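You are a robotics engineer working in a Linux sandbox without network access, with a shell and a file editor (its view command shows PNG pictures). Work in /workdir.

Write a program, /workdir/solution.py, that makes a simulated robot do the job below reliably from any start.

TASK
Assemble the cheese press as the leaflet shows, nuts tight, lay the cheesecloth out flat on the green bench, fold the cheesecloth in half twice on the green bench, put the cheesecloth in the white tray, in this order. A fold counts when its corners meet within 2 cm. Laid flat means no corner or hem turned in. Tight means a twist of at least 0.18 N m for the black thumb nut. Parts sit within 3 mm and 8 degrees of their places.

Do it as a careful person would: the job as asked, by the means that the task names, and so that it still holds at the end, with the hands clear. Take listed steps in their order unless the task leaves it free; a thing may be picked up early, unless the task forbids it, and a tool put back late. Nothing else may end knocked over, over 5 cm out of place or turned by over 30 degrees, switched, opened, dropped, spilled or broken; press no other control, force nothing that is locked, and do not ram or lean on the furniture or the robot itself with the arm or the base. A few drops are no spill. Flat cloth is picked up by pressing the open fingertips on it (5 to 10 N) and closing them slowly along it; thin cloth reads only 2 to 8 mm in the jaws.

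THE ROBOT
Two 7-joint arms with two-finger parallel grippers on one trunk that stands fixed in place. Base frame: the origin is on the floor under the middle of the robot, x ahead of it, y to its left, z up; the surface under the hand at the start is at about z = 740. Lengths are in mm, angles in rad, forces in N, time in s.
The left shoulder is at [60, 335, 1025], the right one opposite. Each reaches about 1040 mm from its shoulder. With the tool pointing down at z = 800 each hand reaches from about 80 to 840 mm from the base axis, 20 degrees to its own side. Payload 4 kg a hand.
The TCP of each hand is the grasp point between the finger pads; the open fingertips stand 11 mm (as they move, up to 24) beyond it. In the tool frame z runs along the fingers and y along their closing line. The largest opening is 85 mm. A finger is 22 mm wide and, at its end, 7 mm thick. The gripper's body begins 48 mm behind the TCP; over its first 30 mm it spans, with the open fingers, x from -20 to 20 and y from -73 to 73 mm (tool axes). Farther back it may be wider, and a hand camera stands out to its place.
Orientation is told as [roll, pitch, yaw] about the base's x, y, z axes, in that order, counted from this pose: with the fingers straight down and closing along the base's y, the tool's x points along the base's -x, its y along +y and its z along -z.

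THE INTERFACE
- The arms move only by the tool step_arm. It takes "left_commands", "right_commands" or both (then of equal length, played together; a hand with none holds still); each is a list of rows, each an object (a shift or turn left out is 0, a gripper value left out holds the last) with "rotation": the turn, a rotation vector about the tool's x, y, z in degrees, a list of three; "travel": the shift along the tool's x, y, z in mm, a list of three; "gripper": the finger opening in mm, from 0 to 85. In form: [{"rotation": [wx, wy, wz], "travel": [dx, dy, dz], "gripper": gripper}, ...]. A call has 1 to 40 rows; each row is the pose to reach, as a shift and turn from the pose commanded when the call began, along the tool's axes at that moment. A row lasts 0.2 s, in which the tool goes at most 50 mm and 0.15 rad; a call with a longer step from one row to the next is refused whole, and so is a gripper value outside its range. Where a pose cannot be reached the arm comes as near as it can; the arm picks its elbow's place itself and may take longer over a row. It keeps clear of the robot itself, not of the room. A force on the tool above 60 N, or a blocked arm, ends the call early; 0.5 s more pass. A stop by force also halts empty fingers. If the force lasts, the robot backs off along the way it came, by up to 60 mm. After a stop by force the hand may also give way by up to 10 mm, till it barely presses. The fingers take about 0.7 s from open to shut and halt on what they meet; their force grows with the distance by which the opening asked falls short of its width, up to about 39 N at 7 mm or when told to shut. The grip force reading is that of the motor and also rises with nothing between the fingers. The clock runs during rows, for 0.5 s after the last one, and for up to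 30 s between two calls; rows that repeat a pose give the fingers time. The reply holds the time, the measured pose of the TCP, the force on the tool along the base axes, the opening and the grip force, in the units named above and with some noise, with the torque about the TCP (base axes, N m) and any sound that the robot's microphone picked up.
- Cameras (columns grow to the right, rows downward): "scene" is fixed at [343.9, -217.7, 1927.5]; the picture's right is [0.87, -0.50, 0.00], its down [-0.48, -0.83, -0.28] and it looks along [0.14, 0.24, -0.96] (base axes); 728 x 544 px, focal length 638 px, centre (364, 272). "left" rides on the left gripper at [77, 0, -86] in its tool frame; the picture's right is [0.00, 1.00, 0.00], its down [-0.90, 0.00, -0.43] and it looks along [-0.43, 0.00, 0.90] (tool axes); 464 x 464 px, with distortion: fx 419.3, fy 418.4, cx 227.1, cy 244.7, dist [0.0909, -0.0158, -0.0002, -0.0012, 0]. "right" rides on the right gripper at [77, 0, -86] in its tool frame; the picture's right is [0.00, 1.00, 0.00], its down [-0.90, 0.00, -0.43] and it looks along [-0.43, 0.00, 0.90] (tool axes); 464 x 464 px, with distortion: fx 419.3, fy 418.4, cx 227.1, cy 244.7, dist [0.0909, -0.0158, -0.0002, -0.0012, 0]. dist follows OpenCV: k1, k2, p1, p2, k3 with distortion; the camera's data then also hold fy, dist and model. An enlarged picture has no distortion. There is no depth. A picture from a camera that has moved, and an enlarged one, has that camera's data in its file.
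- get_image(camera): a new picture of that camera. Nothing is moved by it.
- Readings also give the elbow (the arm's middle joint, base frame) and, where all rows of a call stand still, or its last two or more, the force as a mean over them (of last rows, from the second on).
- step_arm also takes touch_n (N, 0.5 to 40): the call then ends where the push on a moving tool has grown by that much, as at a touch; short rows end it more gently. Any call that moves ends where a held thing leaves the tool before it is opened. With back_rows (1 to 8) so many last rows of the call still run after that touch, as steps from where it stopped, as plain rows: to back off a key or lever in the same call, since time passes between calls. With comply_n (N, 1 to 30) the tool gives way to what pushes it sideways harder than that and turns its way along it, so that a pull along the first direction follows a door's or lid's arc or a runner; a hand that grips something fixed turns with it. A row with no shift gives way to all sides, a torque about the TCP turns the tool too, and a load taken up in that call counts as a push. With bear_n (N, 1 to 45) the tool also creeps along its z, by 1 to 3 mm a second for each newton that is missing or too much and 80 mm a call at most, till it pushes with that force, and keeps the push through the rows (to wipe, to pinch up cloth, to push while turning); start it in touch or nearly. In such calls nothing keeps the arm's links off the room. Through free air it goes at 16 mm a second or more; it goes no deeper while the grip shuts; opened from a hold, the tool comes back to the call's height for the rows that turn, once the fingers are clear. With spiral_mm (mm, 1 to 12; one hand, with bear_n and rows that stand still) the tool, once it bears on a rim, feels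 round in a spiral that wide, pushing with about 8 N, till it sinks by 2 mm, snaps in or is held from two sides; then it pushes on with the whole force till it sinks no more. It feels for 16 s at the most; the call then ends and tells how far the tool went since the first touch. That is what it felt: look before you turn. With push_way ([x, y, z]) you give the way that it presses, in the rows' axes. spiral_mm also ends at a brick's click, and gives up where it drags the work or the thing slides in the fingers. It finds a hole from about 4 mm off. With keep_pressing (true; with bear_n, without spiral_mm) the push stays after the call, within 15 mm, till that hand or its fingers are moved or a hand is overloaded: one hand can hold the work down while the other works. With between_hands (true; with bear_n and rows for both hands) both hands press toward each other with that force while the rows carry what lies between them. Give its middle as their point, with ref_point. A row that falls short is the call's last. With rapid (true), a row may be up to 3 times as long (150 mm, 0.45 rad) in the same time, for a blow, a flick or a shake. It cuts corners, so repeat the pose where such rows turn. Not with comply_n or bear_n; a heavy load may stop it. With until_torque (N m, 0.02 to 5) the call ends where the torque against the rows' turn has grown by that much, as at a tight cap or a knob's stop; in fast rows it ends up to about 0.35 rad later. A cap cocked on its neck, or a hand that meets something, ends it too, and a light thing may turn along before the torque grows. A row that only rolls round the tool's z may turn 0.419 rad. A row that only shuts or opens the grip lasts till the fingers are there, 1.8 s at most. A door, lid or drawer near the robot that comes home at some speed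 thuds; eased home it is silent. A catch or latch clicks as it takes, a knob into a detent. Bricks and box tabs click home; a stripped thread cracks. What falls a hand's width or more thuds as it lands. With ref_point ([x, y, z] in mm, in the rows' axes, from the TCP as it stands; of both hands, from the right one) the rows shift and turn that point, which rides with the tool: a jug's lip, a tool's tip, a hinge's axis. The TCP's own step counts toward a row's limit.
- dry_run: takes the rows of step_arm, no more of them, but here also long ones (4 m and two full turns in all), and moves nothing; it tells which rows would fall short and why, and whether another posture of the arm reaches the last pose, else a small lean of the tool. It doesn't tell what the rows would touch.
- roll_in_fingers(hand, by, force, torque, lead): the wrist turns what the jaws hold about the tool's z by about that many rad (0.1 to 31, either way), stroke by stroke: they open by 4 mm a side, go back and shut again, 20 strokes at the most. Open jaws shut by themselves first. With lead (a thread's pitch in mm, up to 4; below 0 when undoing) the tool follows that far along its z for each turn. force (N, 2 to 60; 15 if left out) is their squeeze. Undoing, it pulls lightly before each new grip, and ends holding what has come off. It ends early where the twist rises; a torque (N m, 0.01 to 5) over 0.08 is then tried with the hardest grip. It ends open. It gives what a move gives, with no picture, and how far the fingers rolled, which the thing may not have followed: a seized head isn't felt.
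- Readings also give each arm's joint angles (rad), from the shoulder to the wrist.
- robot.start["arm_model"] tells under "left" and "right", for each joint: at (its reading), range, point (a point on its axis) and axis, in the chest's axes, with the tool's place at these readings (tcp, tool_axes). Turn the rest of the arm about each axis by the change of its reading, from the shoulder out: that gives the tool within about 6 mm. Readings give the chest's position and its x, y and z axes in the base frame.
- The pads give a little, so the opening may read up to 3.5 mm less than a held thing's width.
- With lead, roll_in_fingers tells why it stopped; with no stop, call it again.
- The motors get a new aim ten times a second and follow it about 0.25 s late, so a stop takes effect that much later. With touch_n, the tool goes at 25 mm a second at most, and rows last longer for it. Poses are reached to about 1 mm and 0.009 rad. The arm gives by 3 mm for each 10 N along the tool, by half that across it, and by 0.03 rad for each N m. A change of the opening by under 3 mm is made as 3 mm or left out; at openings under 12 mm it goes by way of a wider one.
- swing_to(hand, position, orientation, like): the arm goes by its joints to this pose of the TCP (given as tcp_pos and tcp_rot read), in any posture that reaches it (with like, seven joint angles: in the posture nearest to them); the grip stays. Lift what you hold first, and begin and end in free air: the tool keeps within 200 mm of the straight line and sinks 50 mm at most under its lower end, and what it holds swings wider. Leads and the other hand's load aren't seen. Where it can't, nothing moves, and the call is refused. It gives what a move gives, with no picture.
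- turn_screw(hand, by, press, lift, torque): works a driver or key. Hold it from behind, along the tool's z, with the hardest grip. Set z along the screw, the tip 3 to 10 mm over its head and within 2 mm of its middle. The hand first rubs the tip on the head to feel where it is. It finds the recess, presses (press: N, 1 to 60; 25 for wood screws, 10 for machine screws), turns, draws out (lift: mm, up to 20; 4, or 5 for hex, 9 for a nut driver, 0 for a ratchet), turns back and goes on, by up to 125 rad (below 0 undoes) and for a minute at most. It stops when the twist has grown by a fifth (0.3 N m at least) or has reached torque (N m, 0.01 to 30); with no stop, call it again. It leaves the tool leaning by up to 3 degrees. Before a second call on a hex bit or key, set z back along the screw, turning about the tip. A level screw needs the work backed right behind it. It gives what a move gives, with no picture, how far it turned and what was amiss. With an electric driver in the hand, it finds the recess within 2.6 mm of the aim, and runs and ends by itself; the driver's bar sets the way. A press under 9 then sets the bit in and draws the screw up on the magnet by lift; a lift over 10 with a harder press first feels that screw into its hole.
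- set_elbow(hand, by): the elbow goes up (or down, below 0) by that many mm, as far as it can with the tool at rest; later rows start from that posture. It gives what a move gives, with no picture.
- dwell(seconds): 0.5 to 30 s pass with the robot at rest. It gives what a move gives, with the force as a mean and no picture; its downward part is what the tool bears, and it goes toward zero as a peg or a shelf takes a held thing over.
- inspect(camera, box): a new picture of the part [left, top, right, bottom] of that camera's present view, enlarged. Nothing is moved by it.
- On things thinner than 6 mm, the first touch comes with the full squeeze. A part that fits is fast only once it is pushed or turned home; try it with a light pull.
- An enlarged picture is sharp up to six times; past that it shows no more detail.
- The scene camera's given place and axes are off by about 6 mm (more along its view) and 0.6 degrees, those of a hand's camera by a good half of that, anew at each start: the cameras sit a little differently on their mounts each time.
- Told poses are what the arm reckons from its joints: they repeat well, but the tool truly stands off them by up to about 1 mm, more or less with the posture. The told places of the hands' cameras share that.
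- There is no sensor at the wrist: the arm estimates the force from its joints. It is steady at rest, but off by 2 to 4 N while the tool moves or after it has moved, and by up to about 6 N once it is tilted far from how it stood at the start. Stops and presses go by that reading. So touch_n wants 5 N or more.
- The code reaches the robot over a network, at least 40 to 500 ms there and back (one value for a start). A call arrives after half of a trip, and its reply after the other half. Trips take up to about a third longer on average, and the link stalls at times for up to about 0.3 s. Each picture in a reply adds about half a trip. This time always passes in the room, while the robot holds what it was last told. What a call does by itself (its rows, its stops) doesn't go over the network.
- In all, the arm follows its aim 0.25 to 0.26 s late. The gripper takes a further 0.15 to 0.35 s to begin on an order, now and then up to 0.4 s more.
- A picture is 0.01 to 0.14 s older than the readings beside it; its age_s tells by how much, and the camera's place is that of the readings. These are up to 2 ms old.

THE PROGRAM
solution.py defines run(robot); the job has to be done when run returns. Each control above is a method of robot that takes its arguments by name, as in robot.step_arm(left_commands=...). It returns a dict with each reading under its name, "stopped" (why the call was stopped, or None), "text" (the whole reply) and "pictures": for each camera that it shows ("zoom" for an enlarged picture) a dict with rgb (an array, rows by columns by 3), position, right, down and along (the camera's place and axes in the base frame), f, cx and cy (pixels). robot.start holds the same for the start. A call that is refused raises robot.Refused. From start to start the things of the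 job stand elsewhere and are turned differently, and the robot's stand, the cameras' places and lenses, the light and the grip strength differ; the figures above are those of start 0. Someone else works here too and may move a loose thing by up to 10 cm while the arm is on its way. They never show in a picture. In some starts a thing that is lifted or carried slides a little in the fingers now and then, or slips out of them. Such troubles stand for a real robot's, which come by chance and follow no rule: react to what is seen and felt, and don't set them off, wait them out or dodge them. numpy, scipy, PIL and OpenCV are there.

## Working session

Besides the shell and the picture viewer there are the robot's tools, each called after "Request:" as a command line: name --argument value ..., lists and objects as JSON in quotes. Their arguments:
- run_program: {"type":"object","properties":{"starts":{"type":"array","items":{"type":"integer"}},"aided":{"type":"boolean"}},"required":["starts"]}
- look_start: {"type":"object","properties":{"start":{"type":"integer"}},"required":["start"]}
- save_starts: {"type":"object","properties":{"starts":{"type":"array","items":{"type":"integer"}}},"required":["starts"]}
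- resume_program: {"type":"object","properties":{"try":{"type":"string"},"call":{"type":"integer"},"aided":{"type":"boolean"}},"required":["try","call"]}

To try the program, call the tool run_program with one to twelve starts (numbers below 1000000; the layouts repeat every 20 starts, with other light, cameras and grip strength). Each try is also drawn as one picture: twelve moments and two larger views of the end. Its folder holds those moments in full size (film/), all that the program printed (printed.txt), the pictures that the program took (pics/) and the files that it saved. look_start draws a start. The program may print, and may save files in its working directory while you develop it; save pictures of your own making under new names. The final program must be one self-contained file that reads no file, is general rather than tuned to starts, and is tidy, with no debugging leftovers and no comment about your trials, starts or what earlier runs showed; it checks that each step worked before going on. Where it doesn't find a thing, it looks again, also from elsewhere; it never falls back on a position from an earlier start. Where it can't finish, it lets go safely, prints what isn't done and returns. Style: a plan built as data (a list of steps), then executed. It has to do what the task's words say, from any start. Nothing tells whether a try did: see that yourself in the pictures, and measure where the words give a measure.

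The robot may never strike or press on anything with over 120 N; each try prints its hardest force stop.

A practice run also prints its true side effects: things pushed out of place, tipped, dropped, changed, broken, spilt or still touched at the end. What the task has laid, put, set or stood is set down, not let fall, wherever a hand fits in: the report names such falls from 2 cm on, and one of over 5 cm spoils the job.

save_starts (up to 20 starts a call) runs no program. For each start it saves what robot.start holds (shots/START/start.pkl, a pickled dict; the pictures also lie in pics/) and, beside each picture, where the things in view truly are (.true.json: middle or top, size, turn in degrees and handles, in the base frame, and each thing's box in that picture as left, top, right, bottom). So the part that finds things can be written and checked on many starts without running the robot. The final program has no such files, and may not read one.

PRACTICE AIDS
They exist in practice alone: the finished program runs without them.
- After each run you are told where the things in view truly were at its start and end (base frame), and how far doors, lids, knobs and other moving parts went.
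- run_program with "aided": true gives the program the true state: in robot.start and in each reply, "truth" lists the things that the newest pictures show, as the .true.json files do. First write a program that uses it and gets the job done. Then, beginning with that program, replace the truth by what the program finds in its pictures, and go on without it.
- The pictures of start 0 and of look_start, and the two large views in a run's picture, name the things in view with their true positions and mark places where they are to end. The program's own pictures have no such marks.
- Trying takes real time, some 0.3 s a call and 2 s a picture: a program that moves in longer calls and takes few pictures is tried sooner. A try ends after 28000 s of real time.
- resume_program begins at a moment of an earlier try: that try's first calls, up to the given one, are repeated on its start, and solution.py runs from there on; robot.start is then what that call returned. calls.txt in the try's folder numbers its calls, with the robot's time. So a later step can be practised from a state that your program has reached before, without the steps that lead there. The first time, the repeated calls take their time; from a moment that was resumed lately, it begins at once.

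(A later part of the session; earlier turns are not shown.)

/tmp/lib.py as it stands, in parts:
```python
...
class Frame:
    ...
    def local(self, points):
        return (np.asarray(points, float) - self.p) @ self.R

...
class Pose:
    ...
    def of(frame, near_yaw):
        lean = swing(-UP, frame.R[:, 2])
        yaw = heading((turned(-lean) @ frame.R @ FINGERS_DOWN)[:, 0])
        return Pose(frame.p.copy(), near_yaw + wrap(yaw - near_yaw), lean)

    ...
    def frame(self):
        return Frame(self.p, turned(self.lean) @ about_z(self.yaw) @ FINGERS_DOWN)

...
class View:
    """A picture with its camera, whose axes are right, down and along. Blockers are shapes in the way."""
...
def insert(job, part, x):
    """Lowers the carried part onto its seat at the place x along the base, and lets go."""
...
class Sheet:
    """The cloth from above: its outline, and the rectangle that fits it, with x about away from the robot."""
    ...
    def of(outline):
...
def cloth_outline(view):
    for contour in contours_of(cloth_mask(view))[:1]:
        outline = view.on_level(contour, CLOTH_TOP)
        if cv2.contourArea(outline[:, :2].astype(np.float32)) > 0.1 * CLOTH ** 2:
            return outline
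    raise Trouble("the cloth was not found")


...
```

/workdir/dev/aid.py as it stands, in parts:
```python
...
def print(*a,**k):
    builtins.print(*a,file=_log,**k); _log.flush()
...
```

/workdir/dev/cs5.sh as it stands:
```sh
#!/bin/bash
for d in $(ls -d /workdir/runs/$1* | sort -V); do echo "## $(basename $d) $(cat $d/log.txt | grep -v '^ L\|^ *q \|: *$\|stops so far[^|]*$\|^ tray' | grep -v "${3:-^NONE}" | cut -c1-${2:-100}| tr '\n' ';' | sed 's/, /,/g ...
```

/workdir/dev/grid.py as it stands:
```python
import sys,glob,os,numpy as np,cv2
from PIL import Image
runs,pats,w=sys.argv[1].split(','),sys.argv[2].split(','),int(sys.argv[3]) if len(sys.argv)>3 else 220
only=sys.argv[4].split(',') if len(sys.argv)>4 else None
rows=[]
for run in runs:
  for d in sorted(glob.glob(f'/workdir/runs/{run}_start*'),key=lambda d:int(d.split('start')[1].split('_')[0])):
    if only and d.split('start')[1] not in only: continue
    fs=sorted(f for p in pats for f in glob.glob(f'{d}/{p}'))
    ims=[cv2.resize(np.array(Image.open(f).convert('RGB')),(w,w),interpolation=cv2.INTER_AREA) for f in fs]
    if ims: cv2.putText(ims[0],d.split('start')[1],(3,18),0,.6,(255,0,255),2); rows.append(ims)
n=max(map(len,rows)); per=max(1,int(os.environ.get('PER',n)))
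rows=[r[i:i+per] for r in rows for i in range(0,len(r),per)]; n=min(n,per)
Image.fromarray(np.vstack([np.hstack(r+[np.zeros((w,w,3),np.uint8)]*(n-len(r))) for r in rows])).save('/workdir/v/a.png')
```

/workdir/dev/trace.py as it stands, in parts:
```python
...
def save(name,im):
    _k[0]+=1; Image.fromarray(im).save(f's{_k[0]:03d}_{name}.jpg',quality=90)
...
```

Request:
run_program --starts '[18,19,22,25,26,32,73]' --aided true

```text
start 18: the program ran to its end; ended at 605 s after 255 calls; force stops 0; side effects: none; picture: runs/064_start18/film.png
truly, at the start (base frame, mm): cheese press base middle [626.0, 271.0, 810.0], turned -68.0 degrees; cheese hoop middle [423.0, 442.0, 775.0], turned 85.0 degrees; wooden follower middle [430.0, 326.0, 784.0], turned 25.0 degrees; press bar middle [314.0, 368.0, 766.0], turned -87.0 degrees; black thumb nut middle [294.0, 229.0, 757.0], turned -166.0 degrees; black thumb nut middle [478.0, 220.0, 757.0], turned -41.0 degrees; cheesecloth middle [527.0, 39.0, 749.0], its own corners [[652.0, -75.0, 741.0], [677.0, 108.0, 741.0], [388.0, 136.0, 741.0], [402.0, -82.0, 741.0]], 59% lying open; green bench top [663.0, -120.0, 740.0], turned -90.0 degrees; cloth tray top [518.0, -263.0, 744.0], turned -105.0 degrees; white tray middle [518.0, -263.0, 755.0], turned -105.0 degrees; press parts board middle [386.0, 336.0, 748.0], turned -87.0 degrees
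truly, at the end (base frame, mm): cheese press base middle [626.0, 271.0, 810.0], turned -68.0 degrees; cheese hoop middle [423.0, 442.0, 775.0], turned 85.0 degrees; wooden follower middle [430.0, 326.0, 784.0], turned 25.0 degrees; press bar middle [314.0, 368.0, 766.0], turned -87.0 degrees; black thumb nut middle [294.0, 229.0, 757.0], turned -166.0 degrees; black thumb nut middle [478.0, 220.0, 757.0], turned -41.0 degrees; cheesecloth middle [505.0, -246.0, 748.0], its own corners [[433.0, -166.0, 761.0], [439.0, -170.0, 746.0], [432.0, -181.0, 746.0], [445.0, -160.0, 763.0]], 26% lying open; green bench top [663.0, -120.0, 740.0], turned -90.0 degrees; cloth tray top [515.0, -268.0, 744.0], turned -105.0 degrees; brown shorts middle [661.0, -582.0, 772.0], its own corners (two of the hem, then the upper outer ends) [[618.0, -543.0, 741.0], [638.0, -649.0, 741.0], [666.0, -660.0, 763.0], [575.0, -550.0, 741.0]], the middle of its top edge [675.0, -662.0, 791.0], 21% lying open; press parts board middle [386.0, 336.0, 748.0], turned -87.0 degrees

start 19: the program ran to its end; ended at 378 s after 147 calls; force stops 0; side effects: none; picture: runs/064_start19/film.png
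truly, at the start (base frame, mm): cheese press base middle [690.0, 213.0, 810.0], turned 25.0 degrees; cheese hoop middle [481.0, 359.0, 775.0], turned -89.0 degrees; wooden follower middle [469.0, 251.0, 784.0], turned 112.0 degrees; press bar middle [372.0, 307.0, 766.0], turned -89.0 degrees; black thumb nut middle [353.0, 156.0, 757.0], turned 155.0 degrees; black thumb nut middle [523.0, 130.0, 750.0], turned -137.0 degrees; cheesecloth middle [559.0, -65.0, 751.0], its own corners [[703.0, -154.0, 741.0], [705.0, 4.0, 741.0], [414.0, 25.0, 741.0], [436.0, -189.0, 741.0]], 57% lying open; green bench top [713.0, -170.0, 740.0], turned -90.0 degrees; cloth tray top [576.0, -362.0, 744.0], turned -113.0 degrees; press parts board middle [443.0, 273.0, 748.0], turned -89.0 degrees; white tray middle [576.0, -362.0, 755.0], turned -113.0 degrees
truly, at the end (base frame, mm): cheese press base middle [690.0, 213.0, 810.0], turned 25.0 degrees; cheese hoop middle [481.0, 359.0, 775.0], turned -89.0 degrees; wooden follower middle [469.0, 251.0, 784.0], turned 112.0 degrees; press bar middle [372.0, 307.0, 766.0], turned -89.0 degrees; black thumb nut middle [353.0, 156.0, 757.0], turned 155.0 degrees; black thumb nut middle [523.0, 130.0, 750.0], turned -137.0 degrees; cheesecloth middle [570.0, -332.0, 747.0], its own corners [[506.0, -250.0, 754.0], [516.0, -243.0, 745.0], [517.0, -239.0, 745.0], [521.0, -239.0, 759.0]], 26% lying open; green bench top [713.0, -170.0, 740.0], turned -90.0 degrees; cloth tray top [574.0, -364.0, 744.0], turned -112.0 degrees; brown shorts middle [709.0, -637.0, 772.0], its own corners (two of the hem, then the upper outer ends) [[668.0, -604.0, 741.0], [688.0, -699.0, 741.0], [718.0, -712.0, 762.0], [621.0, -620.0, 741.0]], the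 middle of its top edge [727.0, -714.0, 790.0], 21% lying open; white tray middle [574.0, -364.0, 755.0], turned -112.0 degrees; press parts board middle [443.0, 273.0, 748.0], turned -89.0 degrees

start 22: the program ran to its end; ended at 398 s after 147 calls; force stops 0; side effects: none; picture: runs/064_start22/film.png
truly, at the start (base frame, mm): cheese press base middle [597.0, 275.0, 810.0], turned -96.0 degrees; cheese hoop middle [385.0, 418.0, 775.0], turned 34.0 degrees; wooden follower middle [393.0, 289.0, 784.0], turned -93.0 degrees; press bar middle [286.0, 355.0, 766.0], turned -93.0 degrees; black thumb nut middle [317.0, 185.0, 757.0], turned 146.0 degrees; black thumb nut middle [443.0, 214.0, 757.0], turned 1.0 degrees; cheesecloth middle [451.0, 38.0, 749.0], its own corners [[574.0, -84.0, 741.0], [598.0, 100.0, 741.0], [307.0, 129.0, 741.0], [328.0, -90.0, 741.0]], 57% lying open; green bench top [613.0, -120.0, 740.0], turned -90.0 degrees; cloth tray top [566.0, -282.0, 744.0], turned -106.0 degrees; press parts board middle [354.0, 316.0, 748.0], turned -93.0 degrees; white tray middle [566.0, -282.0, 755.0], turned -106.0 degrees
truly, at the end (base frame, mm): cheese press base middle [597.0, 275.0, 810.0], turned -96.0 degrees; cheese hoop middle [385.0, 418.0, 775.0], turned 34.0 degrees; wooden follower middle [393.0, 289.0, 784.0], turned -93.0 degrees; press bar middle [286.0, 355.0, 766.0], turned -93.0 degrees; black thumb nut middle [317.0, 185.0, 757.0], turned 146.0 degrees; black thumb nut middle [443.0, 214.0, 757.0], turned 1.0 degrees; cheesecloth middle [557.0, -283.0, 747.0], its own corners [[498.0, -203.0, 763.0], [507.0, -194.0, 745.0], [508.0, -192.0, 745.0], [506.0, -195.0, 763.0]], 26% lying open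; green bench top [613.0, -120.0, 740.0], turned -90.0 degrees; cloth tray top [563.0, -288.0, 744.0], turned -105.0 degrees; brown shorts middle [611.0, -582.0, 772.0], its own corners (two of the hem, then the upper outer ends) [[568.0, -543.0, 741.0], [588.0, -649.0, 741.0], [616.0, -661.0, 763.0], [525.0, -550.0, 741.0]], the middle of its top edge [625.0, -662.0, 791.0], 21% lying open; press parts board middle [354.0, 316.0, 748.0], turned -93.0 degrees

start 25: the program ran to its end; ended at 824 s after 376 calls; force stops 0; side effects: none; picture: runs/064_start25/film.png
truly, at the start (base frame, mm): cheese press base middle [585.0, 391.0, 810.0], turned 58.0 degrees; cheese hoop middle [376.0, 476.0, 775.0], turned -125.0 degrees; wooden follower middle [365.0, 340.0, 784.0], turned -63.0 degrees; press bar middle [250.0, 421.0, 755.0], turned 87.0 degrees; black thumb nut middle [412.0, 258.0, 757.0], turned -5.0 degrees; black thumb nut middle [280.0, 274.0, 758.0], turned 130.0 degrees; cheesecloth middle [446.0, 37.0, 751.0], its own corners [[536.0, -100.0, 741.0], [606.0, 76.0, 741.0], [325.0, 157.0, 741.0], [305.0, -64.0, 741.0]], 57% lying open; green bench top [613.0, -70.0, 740.0], turned -90.0 degrees; cloth tray top [532.0, -245.0, 744.0], turned -118.0 degrees; white tray middle [532.0, -245.0, 755.0], turned -118.0 degrees; press parts board middle [359.0, 368.0, 748.0], turned -90.0 degrees; cheese press leaflet middle [880.0, 5.0, 873.0], turned -87.0 degrees
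truly, at the end (base frame, mm): cheese press base middle [585.0, 391.0, 810.0], turned 58.0 degrees; cheese hoop middle [376.0, 476.0, 775.0], turned -125.0 degrees; wooden follower middle [365.0, 340.0, 784.0], turned -63.0 degrees; press bar middle [250.0, 421.0, 755.0], turned 87.0 degrees; black thumb nut middle [412.0, 258.0, 757.0], turned -5.0 degrees; black thumb nut middle [280.0, 274.0, 758.0], turned 130.0 degrees; cheesecloth middle [441.0, 25.0, 745.0], its own corners [[342.0, -106.0, 741.0], [585.0, 48.0, 741.0], [348.0, 192.0, 741.0], [336.0, -118.0, 741.0]], 61% lying open; green bench top [613.0, -70.0, 740.0], turned -90.0 degrees; cloth tray top [529.0, -248.0, 744.0], turned -118.0 degrees; brown shorts middle [610.0, -534.0, 772.0], its own corners (two of the hem, then the upper outer ends) [[567.0, -499.0, 741.0], [588.0, -599.0, 741.0], [617.0, -612.0, 762.0], [522.0, -506.0, 741.0]], the middle of its top edge [625.0, -613.0, 791.0], 21% lying open; press parts board middle [359.0, 368.0, 748.0], turned -90.0 degrees

start 26: the program ran to its end; ended at 587 s after 257 calls; force stops 0; side effects: none; picture: runs/064_start26/film.png
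truly, at the start (base frame, mm): cheese press base middle [635.0, 329.0, 810.0], turned 163.0 degrees; cheese hoop middle [440.0, 410.0, 775.0], turned -90.0 degrees; wooden follower middle [440.0, 300.0, 784.0], turned -90.0 degrees; press bar middle [292.0, 408.0, 755.0], turned 90.0 degrees; black thumb nut middle [341.0, 179.0, 750.0], turned -99.0 degrees; black thumb nut middle [363.0, 243.0, 757.0], turned -157.0 degrees; cheesecloth middle [522.0, -5.0, 749.0], its own corners [[639.0, -109.0, 741.0], [669.0, 60.0, 741.0], [385.0, 95.0, 741.0], [389.0, -127.0, 741.0]], 57% lying open; green bench top [663.0, -120.0, 740.0], turned -90.0 degrees; cloth tray top [576.0, -262.0, 744.0], turned -93.0 degrees; white tray middle [576.0, -262.0, 755.0], turned -93.0 degrees; press parts board middle [400.0, 325.0, 748.0], turned -90.0 degrees
truly, at the end (base frame, mm): cheese press base middle [635.0, 329.0, 810.0], turned 163.0 degrees; cheese hoop middle [440.0, 410.0, 775.0], turned -90.0 degrees; wooden follower middle [440.0, 300.0, 784.0], turned -90.0 degrees; press bar middle [292.0, 408.0, 755.0], turned 90.0 degrees; black thumb nut middle [341.0, 179.0, 750.0], turned -99.0 degrees; black thumb nut middle [363.0, 243.0, 757.0], turned -157.0 degrees; cheesecloth middle [565.0, -239.0, 748.0], its own corners [[477.0, -184.0, 761.0], [489.0, -185.0, 745.0], [485.0, -177.0, 745.0], [505.0, -145.0, 758.0]], 28% lying open; green bench top [663.0, -120.0, 740.0], turned -90.0 degrees; cloth tray top [576.0, -266.0, 744.0], turned -93.0 degrees; brown shorts middle [661.0, -582.0, 772.0], its own corners (two of the hem, then the upper outer ends) [[618.0, -543.0, 741.0], [638.0, -650.0, 741.0], [666.0, -661.0, 763.0], [575.0, -550.0, 741.0]], the middle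 of its top edge [674.0, -662.0, 791.0], 21% lying open; press parts board middle [400.0, 325.0, 748.0], turned -90.0 degrees

start 32: the program ran to its end; ended at 638 s after 264 calls; force stops 0; side effects: none; picture: runs/064_start32/film.png
truly, at the start (base frame, mm): cheese press base middle [630.0, 204.0, 810.0], turned -85.0 degrees; cheese hoop middle [436.0, 295.0, 775.0], turned -86.0 degrees; wooden follower middle [408.0, 177.0, 784.0], turned 0.0 degrees; press bar middle [303.0, 100.0, 756.0], turned 94.0 degrees; black thumb nut middle [488.0, 80.0, 757.0], turned 83.0 degrees; black thumb nut middle [500.0, 184.0, 757.0], turned -114.0 degrees; cheesecloth middle [525.0, -115.0, 750.0], its own corners [[632.0, -209.0, 741.0], [678.0, -65.0, 741.0], [391.0, -12.0, 741.0], [388.0, -231.0, 741.0]], 56% lying open; green bench top [663.0, -220.0, 740.0], turned -90.0 degrees; cloth tray top [598.0, -360.0, 744.0], turned -71.0 degrees; press parts board middle [402.0, 207.0, 748.0], turned -86.0 degrees; white tray middle [598.0, -360.0, 755.0], turned -71.0 degrees
truly, at the end (base frame, mm): cheese press base middle [630.0, 204.0, 810.0], turned -85.0 degrees; cheese hoop middle [436.0, 295.0, 775.0], turned -86.0 degrees; wooden follower middle [408.0, 177.0, 784.0], turned 0.0 degrees; press bar middle [303.0, 100.0, 756.0], turned 94.0 degrees; black thumb nut middle [488.0, 80.0, 757.0], turned 83.0 degrees; black thumb nut middle [500.0, 184.0, 757.0], turned -114.0 degrees; cheesecloth middle [586.0, -340.0, 747.0], its own corners [[477.0, -289.0, 753.0], [502.0, -307.0, 745.0], [504.0, -309.0, 746.0], [488.0, -280.0, 758.0]], 29% lying open; green bench top [663.0, -220.0, 740.0], turned -90.0 degrees; cloth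 tray top [598.0, -362.0, 744.0], turned -71.0 degrees; brown shorts middle [661.0, -682.0, 772.0], its own corners (two of the hem, then the upper outer ends) [[618.0, -643.0, 741.0], [638.0, -749.0, 741.0], [666.0, -760.0, 763.0], [575.0, -650.0, 741.0]], the middle of its top edge [675.0, -762.0, 791.0], 21% lying open; white tray middle [598.0, -362.0, 755.0], turned -71.0 degrees

start 73: the program ran to its end; ended at 313 s after 127 calls; force stops 0; side effects: none; picture: runs/064_start73/film.png
truly, at the start (base frame, mm): cheese press base middle [640.0, 304.0, 810.0], turned -148.0 degrees; cheese hoop middle [421.0, 391.0, 775.0], turned 24.0 degrees; wooden follower middle [395.0, 248.0, 784.0], turned 89.0 degrees; press bar middle [312.0, 312.0, 766.0], turned -88.0 degrees; black thumb nut middle [290.0, 170.0, 757.0], turned 18.0 degrees; black thumb nut middle [415.0, 147.0, 757.0], turned 173.0 degrees; cheesecloth middle [509.0, -70.0, 751.0], its own corners [[639.0, -145.0, 741.0], [651.0, 20.0, 741.0], [358.0, 10.0, 741.0], [401.0, -207.0, 741.0]], 59% lying open; green bench top [663.0, -170.0, 740.0], turned -90.0 degrees; cloth tray top [595.0, -349.0, 744.0], turned -102.0 degrees; press parts board middle [383.0, 280.0, 748.0], turned -88.0 degrees; white tray middle [595.0, -349.0, 755.0], turned -102.0 degrees
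truly, at the end (base frame, mm): cheese press base middle [640.0, 304.0, 810.0], turned -148.0 degrees; cheese hoop middle [421.0, 391.0, 775.0], turned 24.0 degrees; wooden follower middle [395.0, 248.0, 784.0], turned 89.0 degrees; press bar middle [312.0, 312.0, 766.0], turned -88.0 degrees; black thumb nut middle [290.0, 170.0, 757.0], turned 18.0 degrees; black thumb nut middle [415.0, 147.0, 757.0], turned 174.0 degrees; cheesecloth middle [602.0, -346.0, 749.0], its own corners [[627.0, -384.0, 756.0], [546.0, -260.0, 745.0], [549.0, -261.0, 746.0], [549.0, -258.0, 767.0]], 24% lying open; green bench top [663.0, -170.0, 740.0], turned -90.0 degrees; cloth tray top [595.0, -349.0, 744.0], turned -102.0 degrees; brown shorts middle [661.0, -632.0, 772.0], its own corners (two of the hem, then the upper outer ends) [[618.0, -593.0, 741.0], [638.0, -699.0, 741.0], [666.0, -710.0, 763.0], [575.0, -600.0, 741.0]], the middle of its top edge [675.0, -712.0, 791.0], 21% lying open; white tray middle [595.0, -349.0, 755.0], turned -102.0 degrees; press parts board middle [383.0, 280.0, 748.0], turned -88.0 degrees
```

```bash
cd /workdir; dev/cs5.sh 064 130; python3 dev/grid.py 064 '*z[FT]*.png' 240
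```

```text
## 064_start18  g 2.6 2.6; g 1.9 1.9;F0 [310,308] K [160,-157] [162,156] [-156,145] [-151,-164] 0.98; g 2.6 1.9; g 2.6 1.9; #89 step_arm: right hand out of reach,: row 4 (row 4: joint 6 at its end (1 is at the shoulder);F1 [157,315] miss [1,1,-4] [2,0,-1] gap [0,0];fold the cloth in half: forced; g 2.9 2.6; g 2.9 2.6;lay the cloth out flat: the cloth does not lie flat; g 2.6 1.6; g 1.9 1.6;F0 [310,309] K [161,-156] [154,151] [-151,141] [-150,-166] 0.96; g 1.9 1.9; g 1.9 1.9; #197 step_arm: left hand out of reach,: row 4 (row 4: joint 6 at its end (1 is at the shoulder);F1 [158,316] miss [-3,6,-3] [2,4,1] gap [0,9]; se [2,-5]; g 7.0 6.1; g 3.2 3.5; se [6,-3]; down x [-66,-57,-58,-61] y [119,155,152,118] z [6,6,6,10]; off x [-67,-63,-64,-59] y [139,159,155,182] z [22,2,4,18];F2 [158,150] SPREAD 11/30 x [-3,1,0,3] y [5,-3,-6,4] z [31,2,3,16]; g 3.2; g 2.6; g 2.6;T [158,157] SPREAD 25/30 x [-5,2,-4,7] y [3,-1,-12,10] z [21,6,6,23];Done: the press is assembled and the folded cloth lies in the tray.; 
## 064_start19  g 3.9 2.0; g 2.0 2.0;F0 [311,310] K [166,-158] [161,157] [-157,149] [-150,-161] 0.99; g 2.0 2.0; g 2.0 2.0;F1 [156,316] miss [-1,-5,-1] [0,-2,0] gap [0,0]; se [-7,0]; g 3.9 6.7; g 3.6 3.9; se [2,3]; down x [-71,-74,-74,-70] y [122,155,156,123] z [7,1,1,11]; off x [-70,-76,-76,-67] y [146,159,164,155] z [21,1,1,20];F2 [157,155] SPREAD 16/18 x [-1,-3,-2,6] y [2,-6,-2,7] z [7,1,1,10]; g 2.5; g 2.0; g 2.5;T [155,157] SPREAD 19/19 x [-7,1,1,5] y [-9,0,4,5] z [14,5,5,19];Done: the press is assembled and the folded cloth lies in the tray.; 
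## 064_start22  g 2.3 1.7; g 2.3 1.7;F0 [310,309] K [161,-156] [161,156] [-157,147] [-150,-159] 0.98; g 2.0 2.0; g 2.0 2.0;F1 [155,317] miss [2,-1,0] [-1,-5,1] gap [0,0]; se [3,3]; g 5.9 4.0; g 2.6 3.6; se [5,-6]; down x [-64,-63,-63,-65] y [116,155,159,115] z [7,1,1,10]; off x [-66,-63,-62,-65] y [139,161,167,165] z [21,1,1,18];F2 [160,154] SPREAD 19/28 x [-4,1,2,1] y [-10,1,8,1] z [22,1,1,21]; g 7.3; g 2.6; g 2.6;T [159,149] SPREAD 15/23 x [-5,2,2,1] y [-9,3,5,1] z [23,5,5,23];Done: the press is assembled and the folded cloth lies in the tray.; 
## 064_start25  g 1.6 1.6; g 1.6 1.6;F0 [310,309] K [165,-155] [163,158] [-155,146] [-145,-166] 0.99; g 2.0 2.0; g 2.0 1.6;F1 [156,315] miss [-4,0,-3] [1,1,0] gap [0,0];fold the cloth in half: forced; g 2.4 2.4; g 2.4 2.0;lay the cloth out flat: the cloth does not lie flat; g 4.0 2.8; g 2.0 2.8;lay the cloth out flat: the cloth does not lie flat; g 2.0 2.8; g 1.6 2.8;lay the cloth out flat: the cloth does not lie flat; g 1.6 4.4; g 1.6 2.4;lay the cloth out flat: the cloth does not lie flat; g 2.0 3.2; g 2.0 2.8;lay the cloth out flat: the cloth does not lie flat; g 2.0 2.4; g 1.6 2.4;lay the cloth out flat: the cloth does not lie flat;Not done: lay the cloth out flat; fold the cloth in half; fold the cloth in half again; put the tray back in its place; put the cl; 
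## 064_start26  g 1.6 1.6; g 1.6 1.6;F0 [311,313] K [160,-156] [162,155] [-158,150] [-150,-164] 0.99; g 2.0 1.6; g 2.0 1.6; #89 step_arm: left hand out of reach,: row 4 (row 4: joint 6 at its end (1 is at the shoulder);;F1 [157,317] miss [2,0,-1] [0,-2,0] gap [0,0];fold the cloth in half: forced; g 2.0 2.9; g 2.0 2.9;lay the cloth out flat: the cloth does not lie flat; g 2.0 2.0; g 1.6 2.0;F0 [313,311] K [165,-160] [163,156] [-156,147] [-148,-163] 1.0; g 2.0 2.0; g 2.0 2.0; #197 step_arm: right hand out of reach,: row 4 (row 4: joint 6 at its end (1 is at the shoulder;F1 [157,319] miss [-7,-3,-5] [0,-3,0] gap [0,0]; se [-4,-4]; g 7.9 3.2; g 3.2 3.2; se [-2,-7]; down x [-75,-71,-75,-65] y [114,155,153,116] z [7,0,1,13]; off x [-76,-71,-74,-61] y [116,162,166,154] z [21,1,1,35]; !! swing_to was refused: it found no way there; nothing moved;F2 [157,151] SPREAD 38/46 x [-5,-5,-8,18] y [-11,-8,-1,19] z [28,1,1,1]; g 6.8; g 1.6; g 1.6;T [159,163] SPREAD 48/48 x [-12,0,-4,16] y [-11,-12,-4,28] z [21,5,5,18];Done: the press is assembled and the folded cloth lies in the tray.; 
## 064_start32  g 2.4 2.0; g 2.0 1.6;F0 [311,310] K [164,-158] [162,158] [-157,144] [-151,-162] 0.99; g 4.4 2.0; g 2.0 2.0;F1 [158,318] miss [-2,-4,-1] [1,-2,0] gap [0,0];fold the cloth in half: forced; g 4.0 1.6; g 2.0 1.6;lay the cloth out flat: the cloth does not lie flat; g 5.2 1.6; g 2.0 1.6;F0 [308,311] K [163,-158] [159,158] [-152,140] [-151,-162] 0.97; g 2.0 2.0; g 2.0 2.0;F1 [158,316] miss [-3,3,0] [5,9,0] gap [11,5]; se [0,-2]; g 2.8 5.6; g 2.8 3.6; se [24,-11]; down x [-49,-39,-41,-45] y [112,151,148,113] z [5,1,1,15]; off x [-47,-40,-41,-38] y [177,154,151,183] z [13,1,1,16];F2 [156,145] SPREAD 22/36 x [-9,5,3,0] y [9,-7,-9,7] z [29,1,1,16]; g 3.6; g 2.8; g 3.2;T [162,168] SPREAD 34/35 x [-13,5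,7,0] y [12,-13,-16,17] z [13,5,6,18];Done: the press is assembled and the folded cloth lies in the tray.; 
## 064_start73  g 2.0 2.5; g 2.0 2.5;F0 [310,309] K [163,-155] [158,157] [-159,145] [-151,-160] 0.98; g 4.0 2.0; g 2.0 2.0;F1 [156,317] miss [0,-5,-1] [-1,-5,1] gap [0,0]; se [-3,-1]; g 8.5 11.2; g 2.5 10.5; se [2,-3]; down x [14,-75,-74,-62] y [5,145,151,115] z [6,1,1,10]; off x [18,-77,-78,-58] y [7,145,150,98] z [5,2,1,4];F2 [157,145] SPREAD 172/172 x [97,-35,-35,-27] y [-78,17,21,41] z [14,1,1,18]; g 12.0; g 3.2; g 4.5;T [156,141] SPREAD 148/149 x [84,-30,-27,-27] y [-72,23,23,26] z [16,5,6,27];Done: the press is assembled and the folded cloth lies in the tray.; 
```

View /workdir/v/a.png

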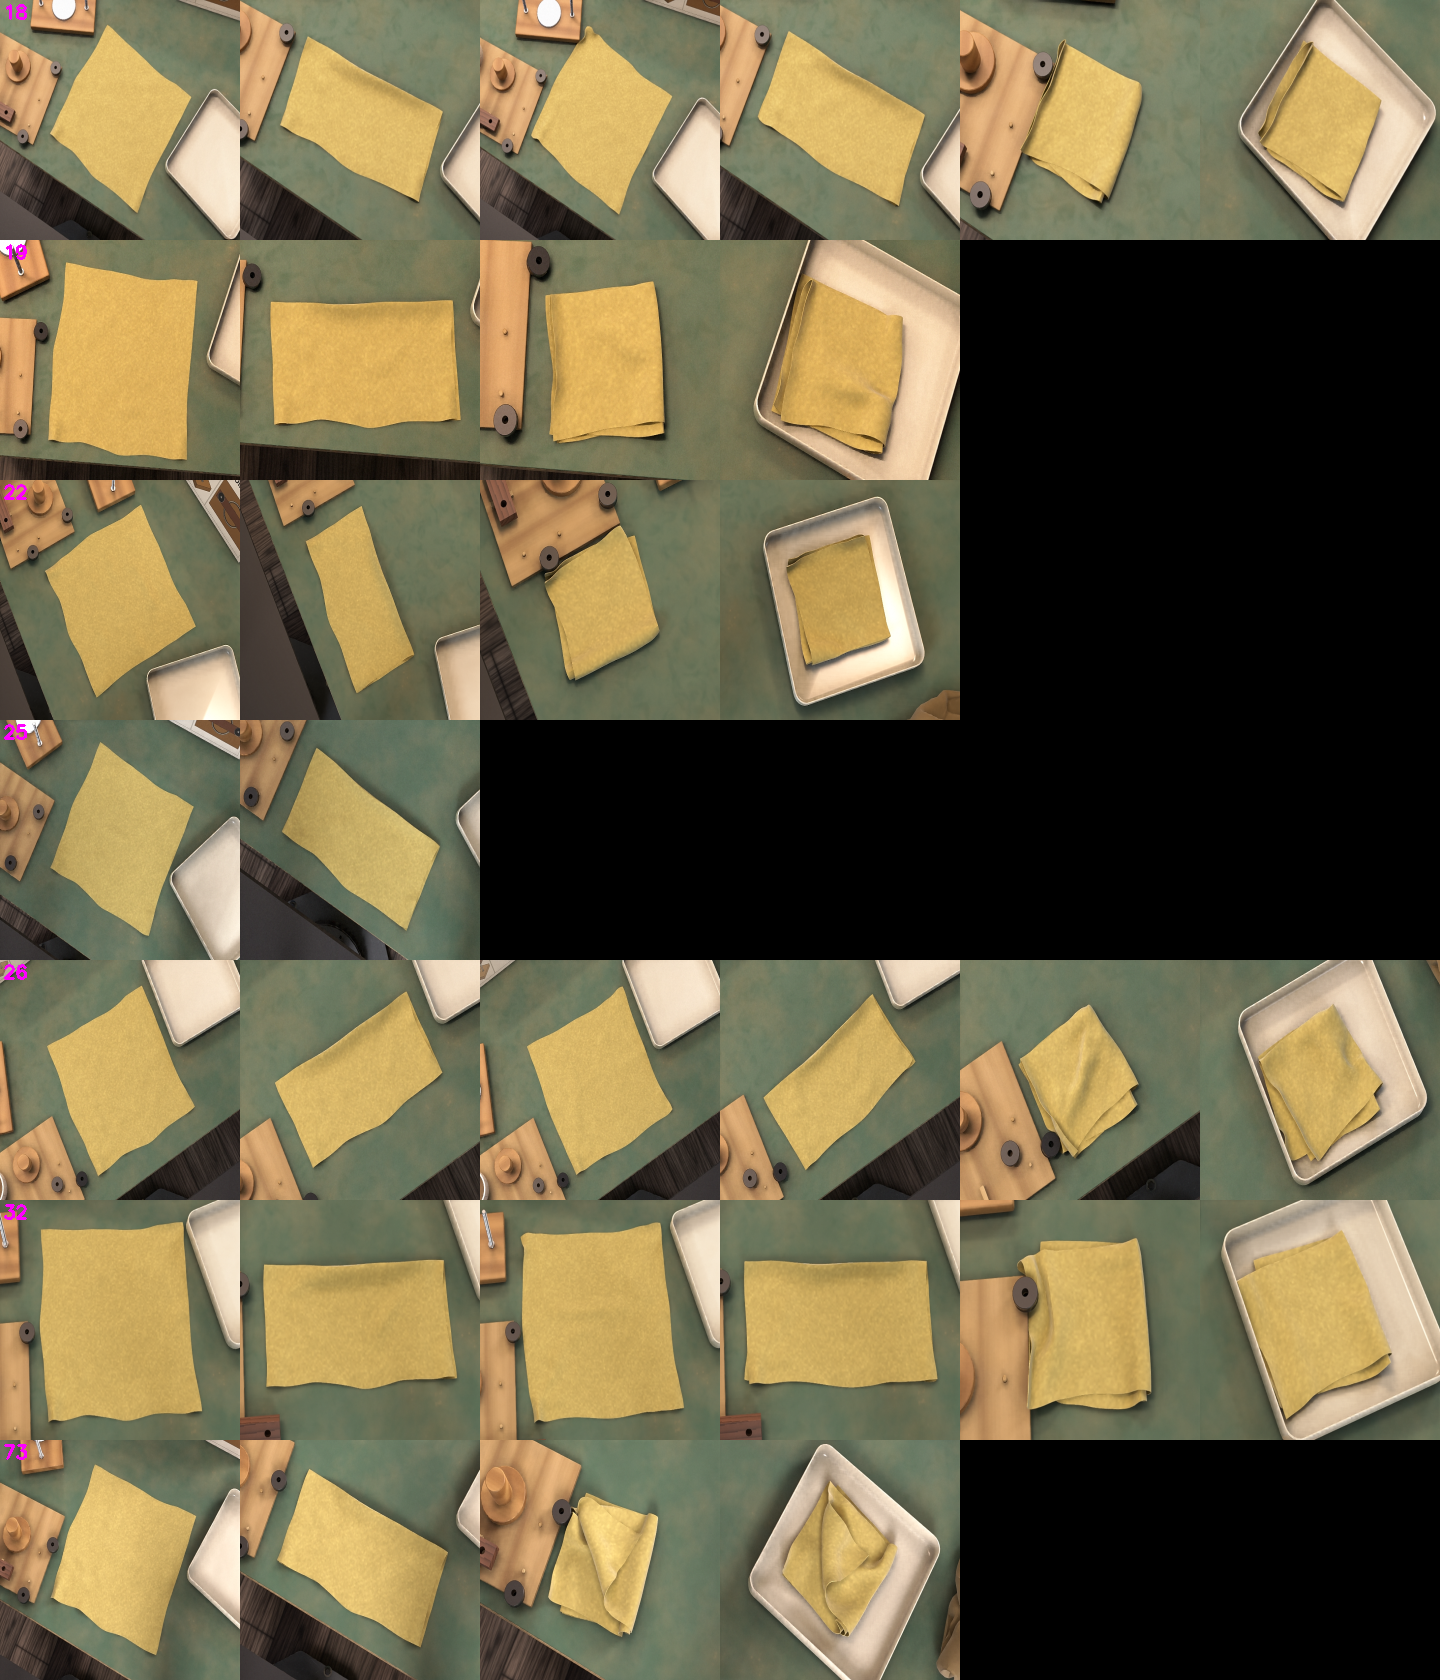

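```bash
cd /workdir && cat > /tmp/w.py <<'EOF'
import sys,glob,pickle; sys.path.insert(0,'/tmp')
from lib import *
I=lambda v:np.rint(v).astype(int).tolist()
for d in sorted(glob.glob('runs/06[34]_*')):
    g=lambda p:sorted(glob.glob(d+'/*'+p+'.pkl'))
    if not g('zF2'): continue
    pic,m,K=pickle.load(open(g('zF1')[-1],'rb')); s=Sheet.of(cloth_outline(View(pic,m)))
    out=[]
    for t in('zF1','down','off','zF2'):
        K=pickle.load(open(g(t)[-1],'rb'))[-1]; L=s.frame.local(K); out.append(f"{t} x{I(L[:,0])} y{I(L[:,1])}")
    print(d[5:],*out[1:])
EOF
python3 /tmp/w.py | sed 's/, /,/g'; python3 dev/grid.py 064 '*_[do][of][wf]*.png' 420 18 19 22 26
```

```text
063_start18 down x[-76,-74,-72,-78] y[154,155,159,146] off x[-83,-76,-74,-84] y[180,160,164,185] zF2 x[-85,-76,-75,-85] y[191,161,165,195]
063_start19 down x[-76,-73,-71,-73] y[123,157,159,124] off x[-75,-73,-71,-71] y[142,160,165,150] zF2 x[-79,-70,-69,-69] y[166,172,177,168]
063_start22 down x[-71,-70,-71,-77] y[115,157,156,114] off x[-84,-71,-73,-81] y[165,160,159,169] zF2 x[-78,-65,-67,-75] y[197,195,195,191]
063_start25 down x[7,-72,-69,-62] y[51,141,155,113] off x[-6,-73,-70,-77] y[65,145,163,167] zF2 x[-52,-69,-65,-75] y[197,168,186,197]
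063_start26 down x[-71,-66,-70,-73] y[118,159,162,117] off x[-74,-77,-80,-71] y[131,166,172,190] zF2 x[-83,-71,-73,-72] y[148,183,190,193]
063_start32 down x[-51,-52,-50,-52] y[113,146,147,113] off x[-36,-51,-49,-49] y[147,148,151,149] zF2 x[-42,-52,-51,-53] y[178,162,165,177]
063_start73 down x[-70,-67,-67,-71] y[118,149,151,118] off x[-73,-68,-67,-73] y[135,151,156,144] zF2 x[-77,-68,-67,-73] y[158,156,161,161]
064_start18 down x[-66,-57,-58,-61] y[119,155,152,118] off x[-67,-63,-64,-59] y[139,159,155,182] zF2 x[-63,-59,-61,-57] y[184,177,173,184]
064_start19 down x[-71,-74,-74,-70] y[122,155,156,123] off x[-70,-76,-76,-67] y[146,159,164,155] zF2 x[-73,-75,-74,-67] y[171,163,167,177]
064_start22 down x[-64,-63,-63,-64] y[116,155,159,115] off x[-66,-63,-62,-65] y[139,161,167,165] zF2 x[-62,-57,-56,-57] y[181,193,199,193]
064_start26 down x[-75,-71,-75,-65] y[114,155,153,116] off x[-76,-71,-74,-61] y[116,162,166,154] zF2 x[-78,-77,-81,-54] y[173,176,183,202]
064_start32 down x[-49,-39,-41,-45] y[112,151,148,113] off x[-47,-40,-41,-38] y[177,154,151,183] zF2 x[-59,-44,-45,-50] y[193,179,176,192]
064_start73 down x[14,-76,-74,-62] y[5,145,151,115] off x[18,-78,-78,-58] y[7,145,150,98] zF2 x[65,-78,-78,-72] y[72,151,155,176]
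```

View /workdir/v/a.png

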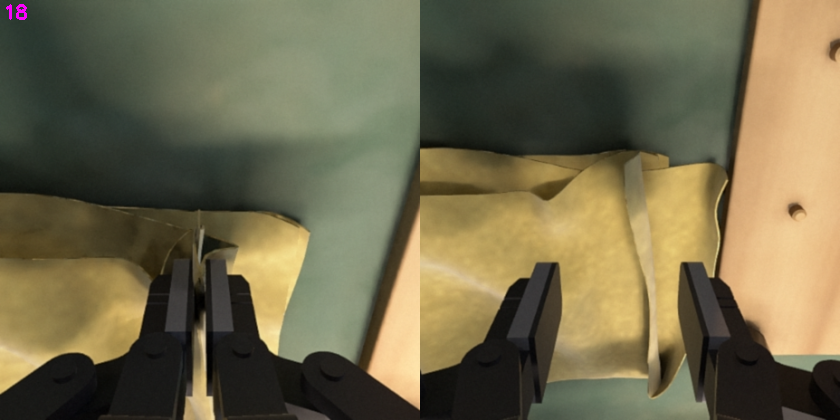

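```bash
cd /workdir && cat dev/grid.py | head -30; cat > /tmp/g.py <<'EOF'
import sys,glob
from PIL import Image, ImageDraw
# usage: g.py run px percol-tags starts...
run,px,tags=sys.argv[1],int(sys.argv[2]),sys.argv[3].split(','); starts=sys.argv[4:] or sorted((d.split('start')[1] for d in glob.glob(f'/workdir/runs/{run}_*')),key=int)
W=Image.new('RGB',(px*len(starts),px*len(tags)))
for i,s in enumerate(starts):
    for j,t in enumerate(tags):
        fs=sorted(glob.glob(f'/workdir/runs/{run}_start{s}/s*_{t}.png'))
        if not fs: continue
        im=Image.open(fs[-1]); im.thumbnail((px,px)); ImageDraw.Draw(im).text((3,3),f'{s} {t}',fill='magenta'); W.paste(im,(i*px,j*px))
W.save('/workdir/v/a.png')
EOF
cp /tmp/g.py dev/g.py; python3 dev/g.py 064 300 down,off,zF2 18 19 22 26 32 73
```

```text
import sys,glob,os,numpy as np,cv2
from PIL import Image
runs,pats,w=sys.argv[1].split(','),sys.argv[2].split(','),int(sys.argv[3]) if len(sys.argv)>3 else 220
only=sys.argv[4].split(',') if len(sys.argv)>4 else None
rows=[]
for run in runs:
  for d in sorted(glob.glob(f'/workdir/runs/{run}_start*'),key=lambda d:int(d.split('start')[1].split('_')[0])):
    if only and d.split('start')[1] not in only: continue
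    fs=sorted(f for p in pats for f in glob.glob(f'{d}/{p}'))
    ims=[cv2.resize(np.array(Image.open(f).convert('RGB')),(w,w),interpolation=cv2.INTER_AREA) for f in fs]
    if ims: cv2.putText(ims[0],d.split('start')[1],(3,18),0,.6,(255,0,255),2); rows.append(ims)
n=max(map(len,rows)); per=max(1,int(os.environ.get('PER',n)))
rows=[r[i:i+per] for r in rows for i in range(0,len(r),per)]; n=min(n,per)
Image.fromarray(np.vstack([np.hstack(r+[np.zeros((w,w,3),np.uint8)]*(n-len(r))) for r in rows])).save('/workdir/v/a.png')
```

View /workdir/v/a.png

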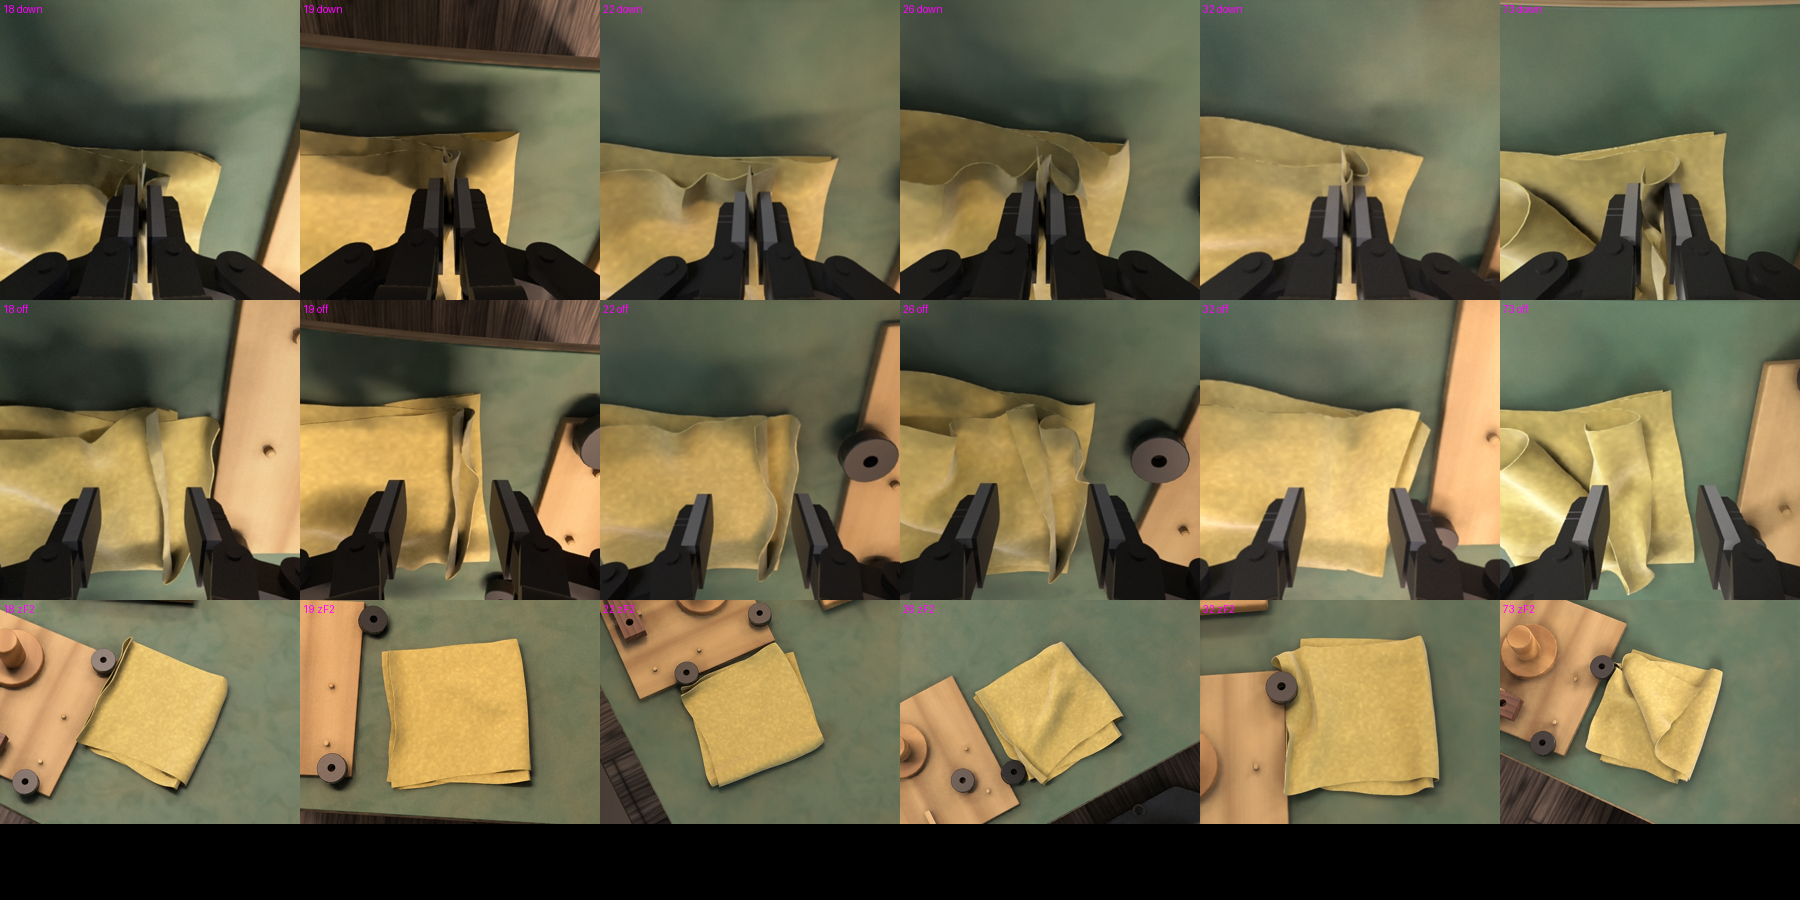

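```bash
cd /workdir && for n in 047 049 050 051 052; do d=$(ls -d runs/${n}_* | head -1); echo "#### $n"; python3 - $d/solution.py <<'EOF'
import sys,re
s=open(sys.argv[1]).read()
fs=re.findall(r'^def (\w+)\(.*?(?=^\S)',s+'\nX',flags=re.S|re.M)
tail=s[s.rindex('Arms.call=_logged'):]
m=re.findall(r'^def (?:fold2|fold_again|fold_twice|f2\w*|second\w*|hang\w*|mid\w*)\(.*?(?=^\S)',s+'\nX',flags=re.S|re.M)
print(m[-1][:1900] if m else fs[-14:])
EOF
done
```

```text
#### 047
def hang(job,tag,hands=HANDS):
    for h in hands: hsnap(job.arms,tag+h,h)
    K=truecorners(); g=job.arms; m=np.mean([g.tool(h).place(UP*24) for h in HANDS],0); return K-m

#### 049
def hang(job,tag,hands=HANDS):
    for h in hands: hsnap(job.arms,tag+h,h)
    K=truecorners(); g=job.arms; m=np.mean([g.tool(h).place(UP*24) for h in HANDS],0); return K-m

#### 050
def hang(job,tag,hands=HANDS):
    for h in hands: hsnap(job.arms,tag+h,h)
    K=truecorners(); g=job.arms; m=np.mean([g.tool(h).place(UP*24) for h in HANDS],0); return K-m

#### 051
def hang(job,tag,hands=HANDS):
    for h in hands: hsnap(job.arms,tag+h,h)
    K=truecorners(); g=job.arms; m=np.mean([g.tool(h).place(UP*24) for h in HANDS],0); return K-m

#### 052
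def hang(job,tag,hands=HANDS):
    for h in hands: hsnap(job.arms,tag+h,h)
    K=truecorners(); g=job.arms; m=np.mean([g.tool(h).place(UP*24) for h in HANDS],0); return K-m
```

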